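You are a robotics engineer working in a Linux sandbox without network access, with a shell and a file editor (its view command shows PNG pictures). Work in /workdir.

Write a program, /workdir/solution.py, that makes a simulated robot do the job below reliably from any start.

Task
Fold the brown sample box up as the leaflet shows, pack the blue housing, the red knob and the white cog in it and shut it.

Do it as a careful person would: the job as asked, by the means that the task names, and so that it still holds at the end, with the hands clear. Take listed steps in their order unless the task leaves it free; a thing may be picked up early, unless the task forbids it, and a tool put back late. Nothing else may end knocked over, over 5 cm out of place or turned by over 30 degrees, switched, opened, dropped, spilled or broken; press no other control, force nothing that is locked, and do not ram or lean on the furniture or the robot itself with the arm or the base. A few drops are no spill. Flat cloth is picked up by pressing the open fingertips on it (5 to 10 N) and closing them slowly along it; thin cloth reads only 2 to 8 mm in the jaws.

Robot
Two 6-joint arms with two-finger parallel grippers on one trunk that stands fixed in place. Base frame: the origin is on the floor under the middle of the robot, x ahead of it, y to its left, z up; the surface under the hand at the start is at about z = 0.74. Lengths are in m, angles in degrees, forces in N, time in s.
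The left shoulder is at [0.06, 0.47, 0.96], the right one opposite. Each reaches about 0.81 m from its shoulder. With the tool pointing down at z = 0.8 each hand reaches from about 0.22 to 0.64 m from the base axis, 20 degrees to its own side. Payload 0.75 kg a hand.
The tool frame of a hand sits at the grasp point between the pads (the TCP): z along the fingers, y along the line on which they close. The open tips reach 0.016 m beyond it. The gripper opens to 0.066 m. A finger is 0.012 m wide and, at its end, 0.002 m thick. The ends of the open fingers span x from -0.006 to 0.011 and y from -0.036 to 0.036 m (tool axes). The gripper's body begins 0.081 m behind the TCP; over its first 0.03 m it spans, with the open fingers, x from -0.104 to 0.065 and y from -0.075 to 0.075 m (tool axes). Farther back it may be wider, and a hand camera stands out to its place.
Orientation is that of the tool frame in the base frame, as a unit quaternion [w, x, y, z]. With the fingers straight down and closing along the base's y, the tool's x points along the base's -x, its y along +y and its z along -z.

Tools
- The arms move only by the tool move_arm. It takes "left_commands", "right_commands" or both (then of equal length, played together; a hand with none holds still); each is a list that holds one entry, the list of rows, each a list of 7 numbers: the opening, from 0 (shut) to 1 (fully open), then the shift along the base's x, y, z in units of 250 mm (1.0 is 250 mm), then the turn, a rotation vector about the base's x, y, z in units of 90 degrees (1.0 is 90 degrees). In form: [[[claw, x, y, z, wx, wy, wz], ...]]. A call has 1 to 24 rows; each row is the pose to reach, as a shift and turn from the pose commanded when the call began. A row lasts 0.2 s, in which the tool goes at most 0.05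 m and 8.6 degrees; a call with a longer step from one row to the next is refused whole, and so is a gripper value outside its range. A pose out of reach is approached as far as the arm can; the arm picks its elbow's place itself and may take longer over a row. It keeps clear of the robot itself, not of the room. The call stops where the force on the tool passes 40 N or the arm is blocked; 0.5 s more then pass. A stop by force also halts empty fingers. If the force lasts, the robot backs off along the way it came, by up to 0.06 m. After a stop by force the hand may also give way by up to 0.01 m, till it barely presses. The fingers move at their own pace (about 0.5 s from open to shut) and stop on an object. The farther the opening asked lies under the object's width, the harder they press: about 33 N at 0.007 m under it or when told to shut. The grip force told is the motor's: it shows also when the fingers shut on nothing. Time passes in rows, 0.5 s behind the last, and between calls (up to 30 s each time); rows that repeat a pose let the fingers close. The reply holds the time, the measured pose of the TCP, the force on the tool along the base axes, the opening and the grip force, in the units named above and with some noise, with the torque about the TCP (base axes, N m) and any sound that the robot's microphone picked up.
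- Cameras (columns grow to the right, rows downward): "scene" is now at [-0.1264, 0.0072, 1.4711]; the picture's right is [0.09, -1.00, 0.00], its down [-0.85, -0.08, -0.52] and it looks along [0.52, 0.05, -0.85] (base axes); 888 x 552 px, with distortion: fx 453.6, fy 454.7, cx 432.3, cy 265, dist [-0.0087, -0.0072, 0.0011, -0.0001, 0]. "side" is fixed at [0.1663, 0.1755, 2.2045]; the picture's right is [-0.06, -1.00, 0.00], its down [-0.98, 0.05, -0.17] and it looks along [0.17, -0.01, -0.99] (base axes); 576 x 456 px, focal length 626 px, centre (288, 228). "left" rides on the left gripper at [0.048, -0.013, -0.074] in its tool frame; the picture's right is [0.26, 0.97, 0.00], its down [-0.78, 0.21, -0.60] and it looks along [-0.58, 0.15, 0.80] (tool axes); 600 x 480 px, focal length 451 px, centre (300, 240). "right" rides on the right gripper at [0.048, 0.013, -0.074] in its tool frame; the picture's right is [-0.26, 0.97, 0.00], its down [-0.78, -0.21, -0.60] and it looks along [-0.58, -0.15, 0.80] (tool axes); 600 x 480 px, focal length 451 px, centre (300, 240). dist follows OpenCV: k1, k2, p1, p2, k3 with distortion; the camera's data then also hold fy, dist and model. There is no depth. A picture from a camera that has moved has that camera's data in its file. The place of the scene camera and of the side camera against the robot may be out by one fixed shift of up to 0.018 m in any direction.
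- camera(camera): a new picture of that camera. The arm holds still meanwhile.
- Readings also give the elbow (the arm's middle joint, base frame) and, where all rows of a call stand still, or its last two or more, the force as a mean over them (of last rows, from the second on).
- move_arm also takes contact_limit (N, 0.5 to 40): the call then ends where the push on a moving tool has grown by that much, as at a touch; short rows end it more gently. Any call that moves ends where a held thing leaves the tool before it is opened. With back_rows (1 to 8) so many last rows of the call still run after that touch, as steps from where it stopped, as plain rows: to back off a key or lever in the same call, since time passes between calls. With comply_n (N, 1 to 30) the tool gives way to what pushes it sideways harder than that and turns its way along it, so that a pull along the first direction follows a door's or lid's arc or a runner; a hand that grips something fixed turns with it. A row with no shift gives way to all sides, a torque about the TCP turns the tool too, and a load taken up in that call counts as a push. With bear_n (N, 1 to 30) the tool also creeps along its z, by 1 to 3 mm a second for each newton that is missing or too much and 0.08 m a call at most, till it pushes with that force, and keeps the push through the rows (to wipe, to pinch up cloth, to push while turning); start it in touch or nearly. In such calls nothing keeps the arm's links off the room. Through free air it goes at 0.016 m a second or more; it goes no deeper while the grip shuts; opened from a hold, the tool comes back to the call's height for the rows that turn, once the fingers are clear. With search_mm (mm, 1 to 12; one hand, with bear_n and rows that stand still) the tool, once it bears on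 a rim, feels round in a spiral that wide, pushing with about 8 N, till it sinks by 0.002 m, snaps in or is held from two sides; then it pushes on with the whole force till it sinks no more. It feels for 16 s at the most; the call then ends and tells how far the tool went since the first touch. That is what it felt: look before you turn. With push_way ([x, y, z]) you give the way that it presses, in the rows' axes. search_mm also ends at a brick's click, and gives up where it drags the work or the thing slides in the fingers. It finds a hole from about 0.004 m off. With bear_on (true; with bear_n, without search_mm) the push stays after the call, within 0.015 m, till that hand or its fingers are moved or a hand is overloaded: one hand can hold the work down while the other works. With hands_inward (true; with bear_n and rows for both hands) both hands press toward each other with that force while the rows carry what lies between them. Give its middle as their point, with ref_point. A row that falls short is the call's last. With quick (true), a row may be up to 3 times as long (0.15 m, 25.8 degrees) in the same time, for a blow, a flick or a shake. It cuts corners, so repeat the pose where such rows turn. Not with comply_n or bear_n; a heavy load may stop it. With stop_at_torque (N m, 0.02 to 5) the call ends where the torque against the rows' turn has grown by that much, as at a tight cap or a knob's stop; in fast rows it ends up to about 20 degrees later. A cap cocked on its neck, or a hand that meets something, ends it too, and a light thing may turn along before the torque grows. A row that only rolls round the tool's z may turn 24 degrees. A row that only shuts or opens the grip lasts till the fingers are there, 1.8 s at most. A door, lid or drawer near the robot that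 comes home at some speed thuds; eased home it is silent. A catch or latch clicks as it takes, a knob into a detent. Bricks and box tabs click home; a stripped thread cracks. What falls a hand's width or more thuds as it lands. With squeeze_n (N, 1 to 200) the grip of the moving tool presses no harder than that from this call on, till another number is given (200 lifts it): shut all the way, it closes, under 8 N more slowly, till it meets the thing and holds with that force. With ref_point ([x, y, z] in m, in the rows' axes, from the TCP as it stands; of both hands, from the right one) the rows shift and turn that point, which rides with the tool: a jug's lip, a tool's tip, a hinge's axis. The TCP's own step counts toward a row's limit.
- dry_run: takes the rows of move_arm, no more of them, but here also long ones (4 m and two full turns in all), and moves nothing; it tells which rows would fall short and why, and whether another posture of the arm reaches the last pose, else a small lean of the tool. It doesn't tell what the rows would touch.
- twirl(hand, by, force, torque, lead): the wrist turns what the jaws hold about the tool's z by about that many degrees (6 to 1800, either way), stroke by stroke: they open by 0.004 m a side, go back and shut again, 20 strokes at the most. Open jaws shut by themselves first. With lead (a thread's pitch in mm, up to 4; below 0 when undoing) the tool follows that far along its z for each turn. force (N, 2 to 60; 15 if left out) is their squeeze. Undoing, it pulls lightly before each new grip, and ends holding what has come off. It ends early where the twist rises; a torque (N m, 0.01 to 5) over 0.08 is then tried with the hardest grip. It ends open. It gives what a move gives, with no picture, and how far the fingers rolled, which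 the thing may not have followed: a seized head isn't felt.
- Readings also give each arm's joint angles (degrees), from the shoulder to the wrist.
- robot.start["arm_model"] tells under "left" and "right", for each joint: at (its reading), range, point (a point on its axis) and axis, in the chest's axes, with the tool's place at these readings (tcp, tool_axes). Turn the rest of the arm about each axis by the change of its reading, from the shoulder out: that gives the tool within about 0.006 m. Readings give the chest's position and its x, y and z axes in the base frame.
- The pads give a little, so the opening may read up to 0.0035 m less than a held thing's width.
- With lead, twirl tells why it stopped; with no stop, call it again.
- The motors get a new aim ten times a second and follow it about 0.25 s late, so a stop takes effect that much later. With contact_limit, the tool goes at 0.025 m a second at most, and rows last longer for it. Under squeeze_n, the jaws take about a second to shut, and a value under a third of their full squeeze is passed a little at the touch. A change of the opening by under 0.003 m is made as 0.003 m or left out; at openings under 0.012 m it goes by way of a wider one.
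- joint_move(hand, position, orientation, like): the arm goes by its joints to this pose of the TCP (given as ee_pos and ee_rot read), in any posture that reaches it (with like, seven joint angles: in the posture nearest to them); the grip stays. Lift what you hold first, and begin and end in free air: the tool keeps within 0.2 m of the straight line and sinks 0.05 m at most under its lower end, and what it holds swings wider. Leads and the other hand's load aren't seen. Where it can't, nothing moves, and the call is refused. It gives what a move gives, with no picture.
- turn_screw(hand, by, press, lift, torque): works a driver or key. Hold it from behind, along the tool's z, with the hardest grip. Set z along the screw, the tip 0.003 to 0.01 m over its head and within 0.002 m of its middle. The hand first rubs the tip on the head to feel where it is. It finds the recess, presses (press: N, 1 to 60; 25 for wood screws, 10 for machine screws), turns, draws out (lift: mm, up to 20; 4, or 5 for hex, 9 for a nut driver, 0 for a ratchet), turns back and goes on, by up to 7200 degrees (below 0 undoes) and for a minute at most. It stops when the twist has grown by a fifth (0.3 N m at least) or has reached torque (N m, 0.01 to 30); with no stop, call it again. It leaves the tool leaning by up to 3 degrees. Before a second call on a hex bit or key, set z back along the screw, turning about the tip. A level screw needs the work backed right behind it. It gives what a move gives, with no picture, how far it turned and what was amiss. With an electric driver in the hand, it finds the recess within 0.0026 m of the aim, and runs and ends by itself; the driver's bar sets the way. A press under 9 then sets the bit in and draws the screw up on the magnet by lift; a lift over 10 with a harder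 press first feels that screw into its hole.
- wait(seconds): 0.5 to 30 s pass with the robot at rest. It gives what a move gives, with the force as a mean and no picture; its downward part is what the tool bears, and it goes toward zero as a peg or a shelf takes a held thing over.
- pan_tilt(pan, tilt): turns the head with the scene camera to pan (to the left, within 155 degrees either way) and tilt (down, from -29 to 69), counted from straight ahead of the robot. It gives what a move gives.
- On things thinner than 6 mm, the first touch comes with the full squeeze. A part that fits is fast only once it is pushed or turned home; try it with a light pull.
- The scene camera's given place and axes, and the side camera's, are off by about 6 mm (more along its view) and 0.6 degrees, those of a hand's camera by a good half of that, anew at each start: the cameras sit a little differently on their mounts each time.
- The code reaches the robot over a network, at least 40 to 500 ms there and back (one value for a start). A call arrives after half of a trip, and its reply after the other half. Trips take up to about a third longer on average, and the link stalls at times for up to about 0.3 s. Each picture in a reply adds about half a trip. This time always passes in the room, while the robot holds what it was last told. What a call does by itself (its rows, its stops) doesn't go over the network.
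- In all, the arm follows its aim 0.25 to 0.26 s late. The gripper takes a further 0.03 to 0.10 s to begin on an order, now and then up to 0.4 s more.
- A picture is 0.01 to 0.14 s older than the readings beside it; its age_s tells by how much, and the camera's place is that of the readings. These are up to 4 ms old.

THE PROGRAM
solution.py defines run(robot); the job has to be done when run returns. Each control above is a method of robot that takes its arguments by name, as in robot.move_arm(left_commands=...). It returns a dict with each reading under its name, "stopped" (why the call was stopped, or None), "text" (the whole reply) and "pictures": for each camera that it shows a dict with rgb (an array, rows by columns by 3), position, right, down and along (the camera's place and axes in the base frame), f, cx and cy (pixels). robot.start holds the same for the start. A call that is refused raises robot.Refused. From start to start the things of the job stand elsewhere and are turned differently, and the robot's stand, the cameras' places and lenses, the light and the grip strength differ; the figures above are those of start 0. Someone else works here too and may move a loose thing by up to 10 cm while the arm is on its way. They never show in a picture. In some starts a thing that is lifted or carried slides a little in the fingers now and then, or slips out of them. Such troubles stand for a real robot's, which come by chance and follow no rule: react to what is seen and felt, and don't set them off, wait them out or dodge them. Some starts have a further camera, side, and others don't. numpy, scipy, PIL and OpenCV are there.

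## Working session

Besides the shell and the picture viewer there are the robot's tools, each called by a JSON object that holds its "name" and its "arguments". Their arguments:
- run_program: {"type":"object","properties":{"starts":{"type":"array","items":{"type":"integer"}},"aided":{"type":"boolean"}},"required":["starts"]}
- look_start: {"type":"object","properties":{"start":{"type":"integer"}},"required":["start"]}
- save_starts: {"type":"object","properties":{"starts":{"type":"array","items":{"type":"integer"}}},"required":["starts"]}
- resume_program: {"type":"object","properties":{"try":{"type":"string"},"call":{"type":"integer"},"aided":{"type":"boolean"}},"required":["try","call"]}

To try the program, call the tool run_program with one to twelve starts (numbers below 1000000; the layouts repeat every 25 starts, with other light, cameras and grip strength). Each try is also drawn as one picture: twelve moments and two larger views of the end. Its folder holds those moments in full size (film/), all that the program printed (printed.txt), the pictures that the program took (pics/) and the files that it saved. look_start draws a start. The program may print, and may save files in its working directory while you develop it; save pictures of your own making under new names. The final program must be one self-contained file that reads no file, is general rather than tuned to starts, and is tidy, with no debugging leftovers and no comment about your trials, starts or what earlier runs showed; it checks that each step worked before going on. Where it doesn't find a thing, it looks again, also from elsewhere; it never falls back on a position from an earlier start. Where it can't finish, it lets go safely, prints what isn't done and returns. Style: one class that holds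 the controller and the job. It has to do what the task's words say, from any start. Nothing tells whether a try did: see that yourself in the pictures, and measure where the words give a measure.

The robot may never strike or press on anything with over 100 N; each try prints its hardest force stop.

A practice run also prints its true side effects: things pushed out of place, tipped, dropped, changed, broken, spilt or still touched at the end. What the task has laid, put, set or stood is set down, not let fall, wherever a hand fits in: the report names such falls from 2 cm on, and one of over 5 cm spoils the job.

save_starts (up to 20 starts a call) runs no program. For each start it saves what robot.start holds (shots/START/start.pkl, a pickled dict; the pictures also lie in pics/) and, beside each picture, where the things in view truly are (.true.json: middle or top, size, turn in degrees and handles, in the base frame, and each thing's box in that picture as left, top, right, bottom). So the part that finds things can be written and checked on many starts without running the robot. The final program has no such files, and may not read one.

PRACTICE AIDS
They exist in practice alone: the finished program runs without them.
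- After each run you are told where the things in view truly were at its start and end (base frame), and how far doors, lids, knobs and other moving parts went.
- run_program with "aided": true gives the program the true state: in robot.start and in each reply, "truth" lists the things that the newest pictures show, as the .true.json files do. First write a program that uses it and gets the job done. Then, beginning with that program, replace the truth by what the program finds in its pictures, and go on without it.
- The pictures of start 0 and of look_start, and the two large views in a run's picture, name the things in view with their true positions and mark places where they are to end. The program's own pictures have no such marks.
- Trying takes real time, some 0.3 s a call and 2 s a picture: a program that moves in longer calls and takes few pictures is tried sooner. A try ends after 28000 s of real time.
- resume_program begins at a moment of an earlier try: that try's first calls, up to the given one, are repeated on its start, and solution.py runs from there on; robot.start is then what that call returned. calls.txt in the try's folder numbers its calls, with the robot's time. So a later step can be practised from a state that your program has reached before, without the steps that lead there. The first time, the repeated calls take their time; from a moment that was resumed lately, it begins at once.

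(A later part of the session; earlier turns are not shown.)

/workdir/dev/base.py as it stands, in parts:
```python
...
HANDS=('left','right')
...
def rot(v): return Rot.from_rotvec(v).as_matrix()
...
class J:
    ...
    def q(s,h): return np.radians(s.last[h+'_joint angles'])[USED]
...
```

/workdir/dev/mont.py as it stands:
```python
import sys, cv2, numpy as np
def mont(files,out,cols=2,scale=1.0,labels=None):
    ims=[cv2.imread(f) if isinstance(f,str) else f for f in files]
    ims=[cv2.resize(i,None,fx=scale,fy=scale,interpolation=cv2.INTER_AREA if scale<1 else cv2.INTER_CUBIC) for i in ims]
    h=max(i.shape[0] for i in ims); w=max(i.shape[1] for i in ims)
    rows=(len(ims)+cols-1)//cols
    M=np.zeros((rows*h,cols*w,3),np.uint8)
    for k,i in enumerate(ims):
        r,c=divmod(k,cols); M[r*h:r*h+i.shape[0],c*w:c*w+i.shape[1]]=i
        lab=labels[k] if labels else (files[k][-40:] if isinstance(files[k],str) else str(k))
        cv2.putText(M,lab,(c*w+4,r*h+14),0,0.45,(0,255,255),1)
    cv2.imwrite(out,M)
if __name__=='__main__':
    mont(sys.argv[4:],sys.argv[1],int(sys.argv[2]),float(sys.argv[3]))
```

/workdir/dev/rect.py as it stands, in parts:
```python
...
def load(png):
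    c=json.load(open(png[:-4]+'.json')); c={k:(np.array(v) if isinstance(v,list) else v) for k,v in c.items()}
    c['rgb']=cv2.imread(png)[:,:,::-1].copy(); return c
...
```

View /workdir/v/m1.png

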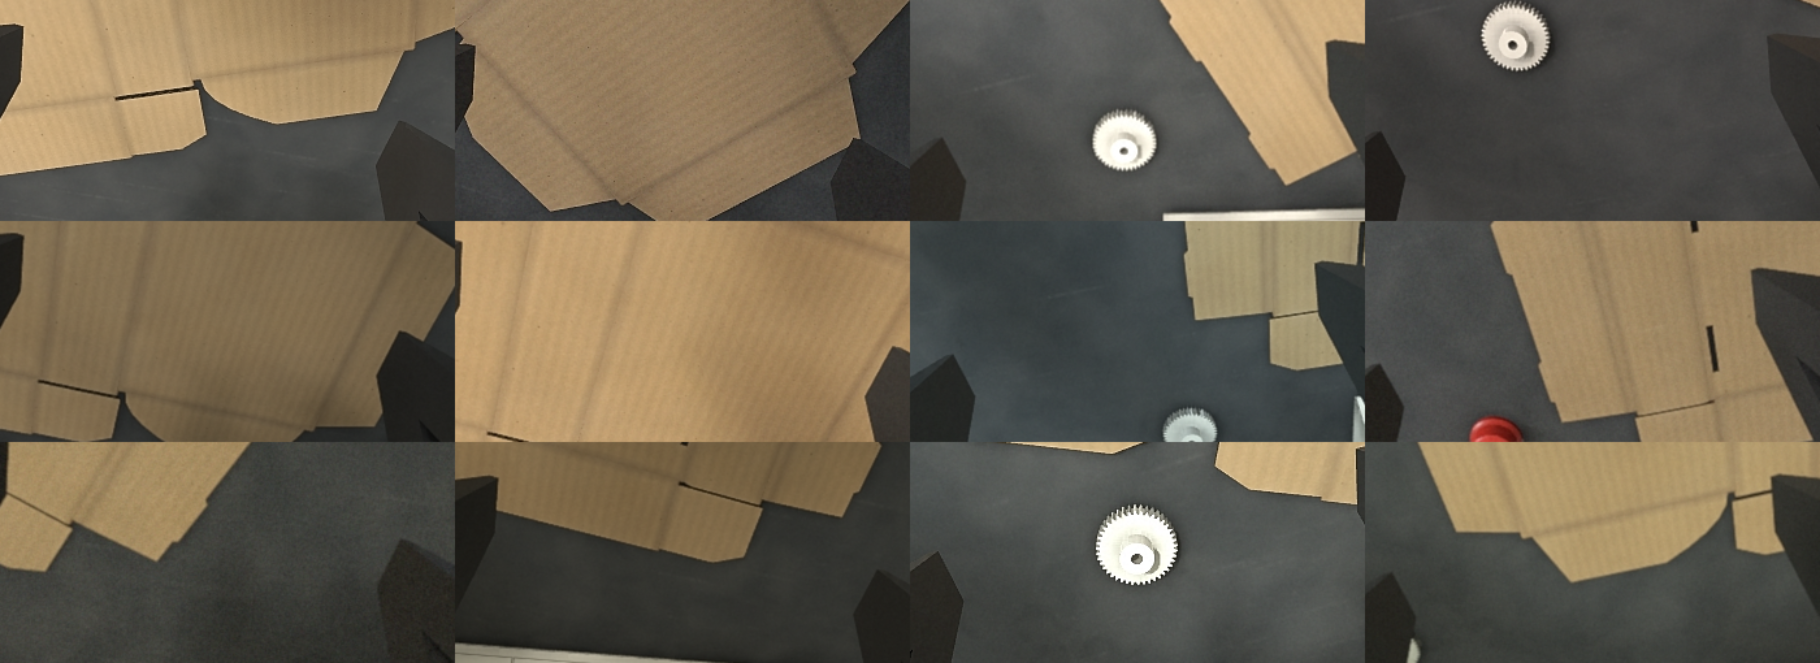

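```bash
cd /workdir/dev; cat > fing.py <<'E'
import numpy as np, cv2, pickle, glob
from scipy.ndimage import map_coordinates
from scipy.optimize import least_squares
from base import rot, quat2R, HANDS
from rect import load
from mont import mont
np.set_printoptions(suppress=True,linewidth=200,precision=2)
CAM={'left':np.array([48.27,-13.17,-74.21,0.2562,0.9666,-0.0006,-0.7762,0.2053,-0.5961,-0.5761,0.1532,0.8029]),'right':np.array([48.28,13.0,-75.3,-0.2563,0.9666,-0.0002,-0.7758,-0.2058,-0.5965,-0.5766,-0.1528,0.8026])}
def pts(g,w=33):
    P=[];T=[];S=[]
    for s in(1,-1):
        a=np.array([g[0],s*w,16]); b=np.array([g[1],s*w,16]); c=np.array([g[0],s*(w+g[5]),16])
        for p,q,n,sg in((b,a,8,1),(b+30*np.array([g[2],0,-1]),b,14,1),(c,c+30*np.array([g[3],s*g[4],-1]),14,1)):
            for t in np.linspace(.12,.88,n): P.append(p+t*(q-p)); T.append((q-p)/np.linalg.norm(q-p)); S.append(s)
    return np.array(P),np.array(T),np.array(S)
def proj(h,m,P):
    A=CAM[h][3:].reshape(3,3)@rot(np.radians(m[3:])).T; d=(P-CAM[h][:3]-m[:3])@A.T
    return np.array([300,240])+450.7*d[:,:2]/d[:,2:]
def match(h,m,g,im,rng):
    P,T,S=pts(g); q=proj(h,m,P); t=proj(h,m,P+T*.1)-q; n=np.c_[t[:,1],-t[:,0]]*-S[:,None]; n/=np.linalg.norm(n,axis=1)[:,None]
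    s=np.arange(-rng-2,rng+2.1,.5); pp=q[:,None]+n[:,None]*s[None,:,None]; v=map_coordinates(im,[pp[...,1],pp[...,0]],order=1,mode='nearest')
    d=np.minimum(v[:,4:]-v[:,:-4],9); k=np.clip(d.argmax(1),1,d.shape[1]-2); i=np.arange(len(k)); a,b,c=d[i,k-1],d[i,k],d[i,k+1]
    return q+n*(s[k+2]+.25*np.clip((a-c)/np.minimum(a-2*b+c,-1e-6),-1,1))[:,None],n,b
g=np.array([5,-5,-.1,.35,.3,1.5]); data=[]
for h in HANDS:
    for s in range(13):
        rgb=pickle.load(open(f'../shots/{s}/start.pkl','rb'))['pictures'][h]['rgb']
        im=cv2.GaussianBlur(rgb.astype(np.float32).mean(2),(0,0),1.0); data.append([h,np.zeros(6),np.minimum(im,110),rgb])
for d in data:   # coarse shift
    best=[]
    P,T,S=pts(g)
    for a in np.arange(-7,7.1,.7):
        for b in np.arange(-7,7.1,.7):
            m=np.r_[CAM[d[0]][3:6]*a+CAM[d[0]][6:9]*b,0,0,0]; best.append((np.minimum(match(d[0],m,g,d[2],4)[2],5).sum(),m))
    d[1]=max(best,key=lambda x:x[0])[1]
for rng in(14,10,7,5,4,3):
    M=[match(d[0],d[1],g,d[2],rng) for d in data]
    def res(x):
        P=pts(x[:6])[0]; r=[]
        for k,(d,(t,n,b)) in enumerate(zip(data,M)):
            m=x[6+6*k:12+6*k]; e=((proj(d[0],m,P)-t)*n).sum(1)*(b>3); r+=[e/(1+(e/(rng/3))**2)**.4,m/[3,3,3,.35,.35,.35]]
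        return np.concatenate(r)
    x=least_squares(res,np.r_[g,np.concatenate([d[1] for d in data])],max_nfev=6).x; g=x[:6]
    for k,d in enumerate(data): d[1]=x[6+6*k:12+6*k]
    print(rng,g,np.median(np.abs(res(x))))
m=x[6:].reshape(-1,6); print(m[:13].mean(0),m[13:].mean(0),m.std(0)); print(m[[4,17]])
ims=[]
for d in data[:4]+data[13:17]:
    im=np.clip(d[3][60:340,60:540,::-1]*1.6,0,255).astype(np.uint8).copy()
    for a in proj(d[0],d[1],pts(g)[0]): cv2.circle(im,(int(round(a[0]-60)),int(round(a[1]-60))),1,(0,255,0),-1)
    ims.append(im)
mont(ims,'../v/m1.png',4,.9)
E
sed -i 's/d=np.minimum(v\[:,4:\]-v\[:,:-4\],9)/d=v[:,4:]-v[:,:-4]/' fing.py; time python3 fing.py
```

```text
14 [  5.21 -12.67   0.36   0.41  -0.1    2.65] 0.0
10 [  6.02 -11.05   0.28   0.39  -0.06   1.51] 0.0
7 [  5.97 -11.52   0.28   0.41  -0.15  -0.37] 0.0
5 [  4.99 -11.73   0.28   0.44  -0.17   0.72] 0.0
4 [  4.15 -11.95   0.3    0.48  -0.24   2.51] 0.0
3 [  4.33 -11.89   0.3    0.48  -0.24   2.35] 0.0
[-0.99  2.07  0.65  0.05  0.03  0.01] [ 1.    0.5  -0.3  -0.02 -0.02 -0.02] [4.96 5.17 1.91 0.14 0.17 0.14]
[[ 6.52  1.68  4.73  0.15  0.2  -0.01]
 [ 8.11 -7.6  -2.02 -0.01  0.27 -0.01]]
real	0m12.722s
user	0m15.754s
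sys	0m0.208s
```

```bash
cd /workdir && ls . dev runs shots && cat dev/base.py && cat dev/kin2.py
```

```text
.:
dev
pics
runs
shots
solution.py
start0
v

dev:
base.py
e1.py
e2.py
e3.py
fing.py
flat.py
geo.py
kin.py
kin2.py
mont.py
plot.py
rect.py

runs:
002_start0
003_start0
004_start4
005_start4
006_start4
007_start4
008_start12
009_start2
009_start4
010_start4

shots:
0
1
10
11
12
2
3
4
5
6
7
8
9
import numpy as np, time, pickle, cv2
from scipy.spatial.transform import Rotation as Rot
HANDS=('left','right')
UP=np.array([0,0,1.0])
def unit(v): v=np.asarray(v,float); return v/np.linalg.norm(v)
def quat2R(q): return Rot.from_quat([q[1],q[2],q[3],q[0]]).as_matrix()
def rot(v): return Rot.from_rotvec(v).as_matrix()
def rvec(R): return Rot.from_matrix(R).as_rotvec()
def frame(z, y):
    z=unit(z); y=np.array(y,float); y=unit(y-z*(y@z))
    return np.column_stack([np.cross(y,z),y,z])
def aim(head,lean,roll=0):
    """tool leaning by `lean` from straight down toward heading `head`; roll 0: jaws close across the heading"""
    a,l=np.radians([head,lean]); d=np.array([np.cos(a),np.sin(a),0])
    R=frame(d*np.sin(l)-UP*np.cos(l),[-d[1],d[0],0])
    return R@rot([0,0,np.radians(roll)])
SH={'left':np.array([.06,.47,.96]),'right':np.array([.06,-.47,.96])}
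def heading(h,p): return np.degrees(np.arctan2(p[1]-SH[h][1],p[0]-SH[h][0]))
SHORT={'left front ear':'lfe','right front ear':'rfe','left back ear':'lbe','right back ear':'rbe','left side':'ls','right side':'rs','front wall':'fw','wall top':'wt','inner wall':'iw','back wall':'bw','lid':'lid','left lid wing':'lw','right lid wing':'rw','lid flap':'fl'}
USED=[0,1,3,4,5,6]
class Arm:
    def __init__(s,m,chest):
        s.at=np.radians(m['at'])[USED]; s.pt=np.array(m['point'])[USED]+chest; s.ax=np.array(m['axis'])[USED]; s.ax/=np.linalg.norm(s.ax,axis=1)[:,None]
        s.tcp=np.array(m['tcp'])+chest; u,_,vt=np.linalg.svd(np.array(m['tool_axes']).T); s.R=u@vt; s.lim=np.radians(m['range'])[USED]
    def fk(s,q):
        R=np.eye(3);t=np.zeros(3);A=[];P=[]
        for i in range(6):
            a=R@s.ax[i]; p=R@s.pt[i]+t; A.append(a);P.append(p); Q=rot(a*(q[i]-s.at[i])); R=Q@R; t=Q@(t-p)+p
        p=R@s.tcp+t; A=np.array(A);P=np.array(P)
        return p,R@s.R,np.vstack([np.cross(A,p-P).T,A.T]),P
    def ik(s,p,R,q):
        q=q.copy()
        for i in range(60):
            a,B,J,_=s.fk(q); e=np.r_[p-a,rvec(R@B.T)]
            if np.abs(e).max()<1e-6: break
            d=np.linalg.solve(J.T@J+1e-6*np.eye(6),J.T@e); q+=d*min(1,.3/np.abs(d).max())
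        return q
KP=np.array([43,265,227,12,37,10.4])
class J:
    def __init__(s,robot):
        s.r=robot; s.last=robot.start; s.log=[]
        s.sync(); s.g={h:float(np.clip(s.last[h+'_gripper_width']/0.066,0,1)) for h in HANDS}
        s.T={}; s.arm={h:Arm(robot.start['arm_model'][h],np.array(robot.start['chest position'])) for h in HANDS} if 'arm_model' in robot.start else None
        s.take(robot.start)
    def sync(s,hs=HANDS):
        if not hasattr(s,'p'): s.p={};s.R={}
        for h in hs: s.p[h],s.R[h]=s.pose(h)
    def pose(s,h): return np.array(s.last[h+'_ee_pos']),quat2R(s.last[h+'_ee_rot'])
    def take(s,r):
        if 'left_ee_pos' in r: s.last=r
        s.log.append({k:v for k,v in r.items() if k!='pictures'}|{'cams':{c:{k:v for k,v in p.items() if k!='rgb'} for c,p in r.get('pictures',{}).items()},'cmd':(dict(s.p),dict(s.R))})
        t=r.get('truth')
        if t:
            for x in (t['things'] if isinstance(t,dict) else t): s.T[x['name']]=x
        return r
    def cam(s,c): return s.take(s.r.camera(camera=c))['pictures'][c]
    def save(s): pickle.dump(s.log,open('log.pkl','wb'))
    def angles(s):
        t=s.log[-1].get('truth') or []
        t=t['things'] if isinstance(t,dict) else t
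        b=[x for x in t if x['name']=='brown sample box']
        return ' '.join(f"{SHORT[x['name'][17:]]}={x['now']:.0f}" for x in sorted(t,key=lambda x:x['name']) if 'now' in x)+(f" box {b[0]['centre']} {b[0]['yaw']} t{b[0]['tilt']}" if b else '')
    def say(s,h,tag=''):
        p,R=s.pose(h); l=s.last
        extra=[x for x in l['text'].split('\n') if not any(x.startswith(k) for k in('time_s','left_','right_','chest','head pan','left joints','right joints'))]
        print(f"{tag} t={l['time_s']} {h[0]} p={np.round(p*1000,1)} err={np.round((p-s.p[h])*1000,1)} r={np.round(np.degrees(rvec(R@s.R[h].T)),1)} F={l[h+'_force']} w={l[h+'_gripper_width']} {l['stopped'] or ''} {str(extra)[:150] if extra else ''}")
    def path(s,step=0.04,turn=8,hold=0,**kw):
        """left=[(p,R,g),...], right=[...]"""
        W={h:kw.pop(h) for h in HANDS if h in kw}
        N=max(len(w) for w in W.values())
        cur={h:(s.p[h],s.R[h],s.g[h]) for h in W}; rows={h:[] for h in W}
        for i in range(N):
            nxt={}
            for h,w in W.items():
                p,R,g=w[min(i,len(w)-1)]
                nxt[h]=(cur[h][0] if p is None else np.array(p,float),cur[h][1] if R is None else R,cur[h][2] if g is None else g)
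            n=max(1,*[int(np.ceil(max(np.linalg.norm(nxt[h][0]-cur[h][0])/step,np.degrees(np.linalg.norm(rvec(nxt[h][1]@cur[h][1].T)))/turn)-1e-6)) for h in W])
            for h in W:
                w=rvec(nxt[h][1]@cur[h][1].T)
                for k in range(1,n+1): rows[h].append((cur[h][0]+(nxt[h][0]-cur[h][0])*k/n,rot(w*k/n)@cur[h][1],nxt[h][2]))
            cur=nxt
        for h in W: rows[h]+=[rows[h][-1]]*hold
        n=len(next(iter(rows.values())))
        for i in range(0,n,24):
            a={h+'_commands':[[[g,*((p-s.p[h])/.25),*(rvec(R@s.R[h].T)/(np.pi/2))] for p,R,g in rows[h][i:i+24]]] for h in W}
            r=s.r.move_arm(**a,**kw)
            for h in W: s.p[h],s.R[h],s.g[h]=rows[h][min(i+24,n)-1]
            s.take(r)
            if r['stopped'] or 'out of reach' in r['text']:
                for h in W: s.say(h,'STOP')
                s.sync(W); return False
        return True
    def go(s,h,p=None,R=None,g=None,**kw): return s.path(**{h:[(p,R,g)]},**kw)
    def box(s):
        b=s.T['brown sample box']; a=np.radians(b['yaw'])
        s.c=np.array([*b['centre'][:2],0.74]); s.B=rot([0,0,a]); s.yaw=b['yaw']
    def W(s,u,v,z=0): return s.c+s.B@np.array([u,v,z])/1000
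    def touch(s,h,p,R,g=None,start=.02):
        """lower till the reading stops following; returns read z at contact"""
        p=np.array(p,float); s.go(h,p+UP*start,R,g,hold=1)
        s.go(h,p-UP*.018,R,step=.006,hold=2)
        return s.pose(h)[0][2]
    def q(s,h): return np.radians(s.last[h+'_joint angles'])[USED]
    def lean(s,h,p,R,F,at=(0,0,.016)):
        A=s.arm[h]; q=A.ik(p,R,s.q(h)); _,_,J,_=A.fk(q); F=np.array(F,float)
        a,B,_,_=A.fk(q+J.T@np.r_[F,np.cross(R@np.array(at),F)]/KP)
        return a,B
def tipto(p,R,y=0,x=0.0025): return np.array(p)-R@np.array([x,y,0.016])
np.set_printoptions(suppress=True,linewidth=200)
import numpy as np
L1,L2,L3,BEND=0.30594,0.3,0.2,np.arctan2(.06,.3)
def Rz(a): c,s=np.cos(a),np.sin(a); return np.array([[c,-s,0],[s,c,0],[0,0,1.]])
def Ry(a): c,s=np.cos(a),np.sin(a); return np.array([[c,0,s],[0,1.,0],[-s,0,c]])
def fk(S,q):
    H=Rz(q[0]); F=H@Ry(q[1]+q[2]); G=F@Rz(q[3]); R=G@Ry(q[4])@Rz(q[5])
    e=S+L1*H@Ry(q[1]+BEND)[:,2]; w=e+L2*F[:,2]; p=w+L3*R[:,2]
    A=np.array([[0,0,1],H[:,1],H[:,1],F[:,2],G[:,1],R[:,2]]); P=np.array([S,S,e,w,w,w])
    return p,R,np.vstack([np.cross(A,p-P).T,A.T]),P
def canon(h,a):
    s=1 if h=='right' else -1
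    return np.radians([s*a[0],a[1],a[3],s*a[4],a[5],s*a[6]])
```

```bash
cd /workdir && cat dev/rect.py dev/flat.py dev/geo.py dev/mont.py; cat dev/fing.py; cat shots/0/pics/000_scene.true.json | head -c 5000
```

```text
import json,cv2,numpy as np
def load(png):
    c=json.load(open(png[:-4]+'.json')); c={k:(np.array(v) if isinstance(v,list) else v) for k,v in c.items()}
    c['rgb']=cv2.imread(png)[:,:,::-1].copy(); return c
def project(c,P):
    d=P-c['position']; z=d@c['along']; x=d@c['right']/z; y=d@c['down']/z
    if 'dist' in c:
        k1,k2,p1,p2,k3=c['dist']; r2=x*x+y*y; k=1+r2*(k1+r2*(k2+r2*k3))
        x,y=x*k+2*p1*x*y+p2*(r2+2*x*x), y*k+p1*(r2+2*y*y)+2*p2*x*y
    return np.stack([c['cx']+c['f']*x,c['cy']+c.get('fy',c['f'])*y],-1)
def rect(c,pose,u=(-.17,.17),v=(-.22,.36),res=0.0004,z=0.743):
    U,V=np.meshgrid(np.arange(u[0],u[1],res),np.arange(v[0],v[1],res),indexing='ij')
    a=pose[2]; P=np.stack([pose[0]+U*np.cos(a)-V*np.sin(a),pose[1]+U*np.sin(a)+V*np.cos(a),U*0+z],-1)
    q=project(c,P).astype(np.float32)
    return cv2.remap(c['rgb'][:,:,::-1],q[...,0],q[...,1],cv2.INTER_CUBIC)
def loadlog(d):
    import pickle,glob
    L=pickle.load(open(d+'/log.pkl','rb')); last={}
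    for i,l in enumerate(L):
        last={**last,**l}; L[i]=last
    for h in('left','right','scene','side'):
        fs=sorted(glob.glob(d+f'/pics/*_{h}.png')); ls=[l for l in L if h in l['cams']]
        if len(fs)!=len(ls): print('mismatch',h,len(fs),len(ls))
        for f,l in zip(fs[::-1],ls[::-1]): l.setdefault('files',{})[h]=f
    return L
import numpy as np, cv2
from scipy.ndimage import map_coordinates
from rect import project, load
from base import rot, rvec, quat2R
HALF=[(0,-191),(33,-191),(34,-194),(66,-194),(67,-191),(85.5,-191),(88.5,-141.6),(89,-134.8),(91.5,-134.8),(93,-137),(133,-137),(143,-118),(143,-78.2),(144.5,-78.2),(144.5,78.2),(143,78.2),(143,118),(133,137),(93,137),(90,134.5),(87,134.5),(87,139),(98,143),(110,153),(122,170),(132,189),(132,262),(87,279),(87,287.5),(82,287.5),(70,331),(0,331)]
OUT=np.array(HALF[1:-1]+[(-u,v) for u,v in HALF[-2:0:-1]],float)  # CCW
SLOTS=[np.array([(32*s,-77.3),(32*s,-72.8),(68*s,-72.8),(68*s,-77.3)][::s],float) for s in(1,-1)]
def samples(step=4):
    P=[];N=[]
    for poly in [OUT]+SLOTS:
        for a,b in zip(poly,np.roll(poly,-1,0)):
            L=np.linalg.norm(b-a)
            if L<4: continue
            n=max(1,int(L/step)); d=(b-a)/L
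            for t in (np.arange(n)+.5)/n: P.append(a+t*(b-a)); N.append((d[1],-d[0]))
    return np.array(P),np.array(N)
def brown(rgb):
    f=cv2.GaussianBlur(rgb.astype(np.float32),(0,0),0.8)
    return f[...,0]-f[...,2]-0.6*np.abs(f[...,0]+f[...,2]-2*f[...,1])
def moved(c,x,piv):
    R=rot(x[3:6]); d=dict(c)
    d['position']=R@(c['position']-piv)+piv+x[:3]
    for k in('right','down','along'): d[k]=R@c[k]
    return d
def fit(c,pose,piv,mask=None,sig=(.008,.07)):
    P,N=samples(); B=rot([0,0,pose[2]]); c0=np.array([pose[0],pose[1],.743])
    X=c0+np.c_[P,0*P[:,0]]@B.T/1000; NN=np.c_[N,0*N[:,0]]@B.T
    f=brown(c['rgb']); H,W=f.shape
    x=np.zeros(6); prior=np.diag(1/np.array([sig[0]]*3+[sig[1]]*3))
    ok0=((X-c['position'])@c['along']>0.03)
    X=X[ok0];NN=NN[ok0]
    for rng in (45,30,20,12,8,5,4,3):
        cc=moved(c,x,piv); q=project(cc,X); t=project(cc,X+np.cross([0,0,1],NN)*1e-3)-q; n=np.c_[t[:,1],-t[:,0]]; n/=np.linalg.norm(n,axis=1)[:,None]
        n*=np.sign(((project(cc,X+NN*1e-3)-q)*n).sum(1))[:,None]
        s=np.arange(-rng-2,rng+2.1,.5); pts=q[:,None]+n[:,None]*s[None,:,None]
        v=map_coordinates(f,[pts[...,1],pts[...,0]],order=1,cval=np.nan)
        if mask is not None: v[map_coordinates(mask,[pts[...,1],pts[...,0]],order=0)>0]=np.nan
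        g=np.nan_to_num(v[:,:-4]-v[:,4:]); k=g.argmax(1); i=np.arange(len(k)); ok=(g[i,k]>15)&(k>0)&(k<g.shape[1]-1)
        k=np.clip(k,1,g.shape[1]-2); a,b,d=g[i,k-1],g[i,k],g[i,k+1]; off=s[k+2]+.25*(a-d)/np.minimum(a-2*b+d,-1e-6)
        tgt=q+n*off[:,None]
        for it in range(4):
            res=lambda x:((project(moved(c,x,piv),X[ok])-tgt[ok])*n[ok]).sum(1)
            r=res(x); Jm=np.stack([(res(x+1e-5*e)-r)/1e-5 for e in np.eye(6)],1)
            sc=max(rng/4,.8); w=1/np.sqrt(1+(r/sc)**2)/sc
            A=np.vstack([Jm*w[:,None],prior]); x=x+np.linalg.lstsq(A,-np.r_[r*w,prior@x],rcond=None)[0]
    cov=np.linalg.inv(A.T@A)
    return x,np.sqrt(np.diag(cov)),ok.sum(),np.median(np.abs(r)),q,tgt[ok]
def fingermask(h):
    m=np.zeros((480,600),np.uint8)
    for poly in ([(0,300),(150,185),(182,230),(140,480),(0,480)],[(420,115),(600,130),(600,480),(570,480),(420,175)]):
        p=np.array(poly); 
        if h=='left': p[:,0]=600-p[:,0]
        cv2.fillPoly(m,[p],1)
    return cv2.dilate(m,np.ones((15,15)))
if __name__=='__main__':
    import pickle,glob,sys
    from geo import POSE
    from mont import mont
    np.set_printoptions(suppress=True,linewidth=200)
    d='../runs/004_start4/'; from rect import loadlog; L=loadlog(d); ims=[]
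    for h in('right','left'):
      fs=sorted(glob.glob(d+f'pics/*_{h}.png')); ls=[l for l in L if h in l['cams']]
      for f,l in list(zip(fs,ls))[:13]:
        c=load(f); p=np.array(l[h+'_ee_pos']); R=quat2R(l[h+'_ee_rot'])
        b=[t for t in l['truth'] if t['name']=='brown sample box']
        pose=POSE[4] if h=='right' or f==fs[0] else (.434,-.021,POSE[4][2])
        x,sd,n,e,q,t=fit(c,pose,p,fingermask(h))
        print(f[-13:],np.round(x[:3]*1e3,1),np.round(np.degrees(x[3:]),1),'tool',np.round(np.degrees(R.T@x[3:]),1),np.round(R.T@x[:3]*1e3,1),'sd',np.round(sd[:3]*1e3,1),n,round(e,2),l[h+'_joint angles'])
        im=c['rgb'][:,:,::-1].copy()
        for a in q: 
            if np.abs(a).max()<2000: cv2.circle(im,tuple(np.round(a).astype(int)),1,(0,255,0),-1)
        ims.append(im)
    mont(ims[:12],'../v/m1.png',4,.75)
import json,glob,pickle,numpy as np,collections
acc=collections.defaultdict(list)
POSE={}
for s in range(13):
    T={}
    for f in glob.glob(f'/workdir/shots/{s}/pics/*.true.json'):
        for t in json.load(open(f))['things']: T[t['name']]=t
    b=T['brown sample box']; c=np.array(b['centre'][:2]); a=np.radians(b['yaw'])
    # refine yaw through the points on the long axis
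    P=[T[n][k][:2] for n in T for k in('centre','pivot') if k in T[n] and n.startswith('brown') and n[17:] in('lid','back wall','front wall','wall top','inner wall','lid flap','')]
    P=np.array(P); u,sv,vt=np.linalg.svd(P-P.mean(0)); d=vt[0]*np.sign(vt[0]@[-np.sin(a),np.cos(a)]); a=np.arctan2(-d[0],d[1])
    POSE[s]=(c[0],c[1],a)
    R=np.array([[np.cos(a),np.sin(a)],[-np.sin(a),np.cos(a)]])
    for n,t in T.items():
        if 'pivot' in t:
            acc[n[17:]].append(np.r_[R@(t['pivot'][:2]-c),R@(t['centre'][:2]-c),R@(t['handles'][0][:2]-c) if 'handles' in t else [0,0]])
    acc['inside'].append(np.r_[R@(T['brown sample box inside']['top'][:2]-c),0,0,0,0])
if __name__=='__main__':
    for n,v in acc.items(): print(n.ljust(18),len(v),np.round(1000*np.mean(v,0),1),np.round(1000*np.std(v,0).max(),1))
import sys, cv2, numpy as np
def mont(files,out,cols=2,scale=1.0,labels=None):
    ims=[cv2.imread(f) if isinstance(f,str) else f for f in files]
    ims=[cv2.resize(i,None,fx=scale,fy=scale,interpolation=cv2.INTER_AREA if scale<1 else cv2.INTER_CUBIC) for i in ims]
    h=max(i.shape[0] for i in ims); w=max(i.shape[1] for i in ims)
    rows=(len(ims)+cols-1)//cols
    M=np.zeros((rows*h,cols*w,3),np.uint8)
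    for k,i in enumerate(ims):
        r,c=divmod(k,cols); M[r*h:r*h+i.shape[0],c*w:c*w+i.shape[1]]=i
        lab=labels[k] if labels else (files[k][-40:] if isinstance(files[k],str) else str(k))
        cv2.putText(M,lab,(c*w+4,r*h+14),0,0.45,(0,255,255),1)
    cv2.imwrite(out,M)
if __name__=='__main__':
    mont(sys.argv[4:],sys.argv[1],int(sys.argv[2]),float(sys.argv[3]))
import numpy as np, cv2, pickle, glob
from scipy.ndimage import map_coordinates
from scipy.optimize import least_squares
from base import rot, quat2R, HANDS
from rect import load
from mont import mont
np.set_printoptions(suppress=True,linewidth=200,precision=2)
CAM={'left':np.array([48.27,-13.17,-74.21,0.2562,0.9666,-0.0006,-0.7762,0.2053,-0.5961,-0.5761,0.1532,0.8029]),'right':np.array([48.28,13.0,-75.3,-0.2563,0.9666,-0.0002,-0.7758,-0.2058,-0.5965,-0.5766,-0.1528,0.8026])}
def pts(g,w=33):
    P=[];T=[];S=[]
    for s in(1,-1):
        a=np.array([g[0],s*w,16]); b=np.array([g[1],s*w,16]); c=np.array([g[0],s*(w+g[5]),16])
        for p,q,n,sg in((b,a,8,1),(b+30*np.array([g[2],0,-1]),b,14,1),(c,c+30*np.array([g[3],s*g[4],-1]),14,1)):
            for t in np.linspace(.12,.88,n): P.append(p+t*(q-p)); T.append((q-p)/np.linalg.norm(q-p)); S.append(s)
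    return np.array(P),np.array(T),np.array(S)
def proj(h,m,P):
    A=CAM[h][3:].reshape(3,3)@rot(np.radians(m[3:])).T; d=(P-CAM[h][:3]-m[:3])@A.T
    return np.array([300,240])+450.7*d[:,:2]/d[:,2:]
def match(h,m,g,im,rng):
    P,T,S=pts(g); q=proj(h,m,P); t=proj(h,m,P+T*.1)-q; n=np.c_[t[:,1],-t[:,0]]*-S[:,None]; n/=np.linalg.norm(n,axis=1)[:,None]
    s=np.arange(-rng-2,rng+2.1,.5); pp=q[:,None]+n[:,None]*s[None,:,None]; v=map_coordinates(im,[pp[...,1],pp[...,0]],order=1,mode='nearest')
    d=v[:,4:]-v[:,:-4]; k=np.clip(d.argmax(1),1,d.shape[1]-2); i=np.arange(len(k)); a,b,c=d[i,k-1],d[i,k],d[i,k+1]
    return q+n*(s[k+2]+.25*np.clip((a-c)/np.minimum(a-2*b+c,-1e-6),-1,1))[:,None],n,b
g=np.array([5,-5,-.1,.35,.3,1.5]); data=[]
for h in HANDS:
    for s in range(13):
        rgb=pickle.load(open(f'../shots/{s}/start.pkl','rb'))['pictures'][h]['rgb']
        im=cv2.GaussianBlur(rgb.astype(np.float32).mean(2),(0,0),1.0); data.append([h,np.zeros(6),np.minimum(im,110),rgb])
for d in data:   # coarse shift
    best=[]
    P,T,S=pts(g)
    for a in np.arange(-7,7.1,.7):
        for b in np.arange(-7,7.1,.7):
            m=np.r_[CAM[d[0]][3:6]*a+CAM[d[0]][6:9]*b,0,0,0]; best.append((np.minimum(match(d[0],m,g,d[2],4)[2],5).sum(),m))
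    d[1]=max(best,key=lambda x:x[0])[1]
for rng in(14,10,7,5,4,3):
    M=[match(d[0],d[1],g,d[2],rng) for d in data]
    def res(x):
        P=pts(x[:6])[0]; r=[]
        for k,(d,(t,n,b)) in enumerate(zip(data,M)):
            m=x[6+6*k:12+6*k]; e=((proj(d[0],m,P)-t)*n).sum(1)*(b>3); r+=[e/(1+(e/(rng/3))**2)**.4,m/[3,3,3,.35,.35,.35]]
        return np.concatenate(r)
    x=least_squares(res,np.r_[g,np.concatenate([d[1] for d in data])],max_nfev=6).x; g=x[:6]
    for k,d in enumerate(data): d[1]=x[6+6*k:12+6*k]
    print(rng,g,np.median(np.abs(res(x))))
m=x[6:].reshape(-1,6); print(m[:13].mean(0),m[13:].mean(0),m.std(0)); print(m[[4,17]])
ims=[]
for d in data[:4]+data[13:17]:
    im=np.clip(d[3][60:340,60:540,::-1]*1.6,0,255).astype(np.uint8).copy()
    for a in proj(d[0],d[1],pts(g)[0]): cv2.circle(im,(int(round(a[0]-60)),int(round(a[1]-60))),1,(0,255,0),-1)
    ims.append(im)
mont(ims,'../v/m1.png',4,.9)
{"time_s": 0.0, "things": [{"name": "brown sample box", "centre": [0.43, 0.012, 0.741], "size": [0.183, 0.163, 0.003], "yaw": 21.0, "tilt": 0, "foot_top_z": [0.74, 0.743], "box": [398, 178, 502, 267]}, {"name": "blue housing", "centre": [0.398, 0.533, 0.75], "size": [0.066, 0.044, 0.02], "yaw": 168.0, "tilt": 0, "foot_top_z": [0.74, 0.76], "box": [171, 194, 212, 229]}, {"name": "brown sample box inside", "top": [0.429, 0.014, 0.743], "size": [0.156, 0.126], "yaw": 21.0}, {"name": "red knob", "centre": [0.351, -0.314, 0.75], "size": [0.04, 0.04, 0.02], "yaw": -62.0, "tilt": 0, "foot_top_z": [0.74, 0.76], "box": [604, 253, 627, 275]}, {"name": "white cog", "centre": [0.512, -0.243, 0.75], "size": [0.041, 0.041, 0.02], "yaw": -19.0, "tilt": 0, "foot_top_z": [0.74, 0.76], "box": [561, 187, 583, 206]}, {"name": "brown sample box left front ear", "centre": [0.358, -0.13, 0.741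], "handles": [[0.376, -0.148, 0.741]], "moves": "turns", "axis": [-0.93, -0.36, 0.0], "pivot": [0.347, -0.103, 0.741], "now": -0.0, "shut_open": [90.0, 0.0], "box": [501, 241, 536, 268]}, {"name": "brown sample box lid", "centre": [0.354, 0.21, 0.741], "moves": "turns", "axis": [0.93, 0.36, 0.0], "pivot": [0.381, 0.138, 0.741], "now": 0.0, "shut_open": [90.0, 0.0], "box": [300, 201, 393, 291]}, {"name": "brown sample box back wall", "centre": [0.391, 0.113, 0.741], "moves": "turns", "axis": [0.93, 0.36, 0.0], "pivot": [0.4, 0.089, 0.741], "now": -0.0, "shut_open": [90.0, 0.0], "box": [373, 195, 421, 273]}, {"name": "brown sample box left lid wing", "centre": [0.252, 0.174, 0.741], "handles": [[0.232, 0.18, 0.741]], "moves": "turns", "axis": [-0.36, 0.93, 0.0], "pivot": [0.273, 0.178, 0.741], "now": 0.0, "shut_open": [90.0, 0.0], "box": [316, 271, 390, 305]}, {"name": "brown sample box left back ear", "centre": [0.281, 0.07, 0.741], "handles": [[0.283, 0.095, 0.741]], "moves": "turns", "axis": [0.93, 0.36, 0.0], "pivot": [0.291, 0.043, 0.741], "now": 0.0, "shut_open": [90.0, 0.0], "box": [393, 267, 430, 294]}, {"name": "brown sample box inner wall", "centre": [0.49, -0.144, 0.741], "handles": [[0.496, -0.161, 0.741]], "moves": "turns", "axis": [-0.93, -0.36, 0.0], "pivot": [0.481, -0.12, 0.741], "now": -0.0, "shut_open": [90.0, 0.0], "box": [498, 170, 552, 239]}, {"name": "brown sample box wall top", "centre": [0.479, -0.117, 0.741], "moves": "turns", "axis": [-0.93, -0.36, 0.0], "pivot": [0.478, -0.113, 0.741], "now": -0.0, "shut_open": [90.0, 0.0], "box": [496, 174, 529, 239]}, {"name": "brown sample box front wall", "centre": [0.469, -0.089, 0.741], "moves": "turns", "axis": [-0.93, -0.36, 0.0], "pivot": [0.459, -0.064, 0.741], "now": -0.0, "shut_open": [90.0, 0.0], "box":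 [472, 173, 527, 247]}, {"name": "brown sample box lid flap", "centre": [0.318, 0.301, 0.741], "handles": [[0.313, 0.315, 0.741]], "moves": "turns", "axis": [0.93, 0.36, 0.0], "pivot": [0.326, 0.281, 0.741], "now": 0.0, "shut_open": [90.0, 0.0], "box": [279, 220, 312, 289]}, {"name": "brown sample box right lid wing", "centre": [0.453, 0.251, 0.741], "handles": [[0.464, 0.269, 0.741]], "moves": "turns", "axis": [0.36, -0.93, 0.0], "pivot": [0.435, 0.241, 0.741], "now": 0.0, "shut_open": [90.0, 0.0], "box": [304, 191, 371, 216]}, {"name": "brown sample box left side", "centre": [0.319, -0.03, 0.741], "moves": "turns", "axis": [-0.36, 0.93, 0.0], "pivot": [0.344, -0.021, 0.741], "now": 0.0, "shut_open": [90.0, 0.0], "box": [422, 247, 510, 290]}]}
```

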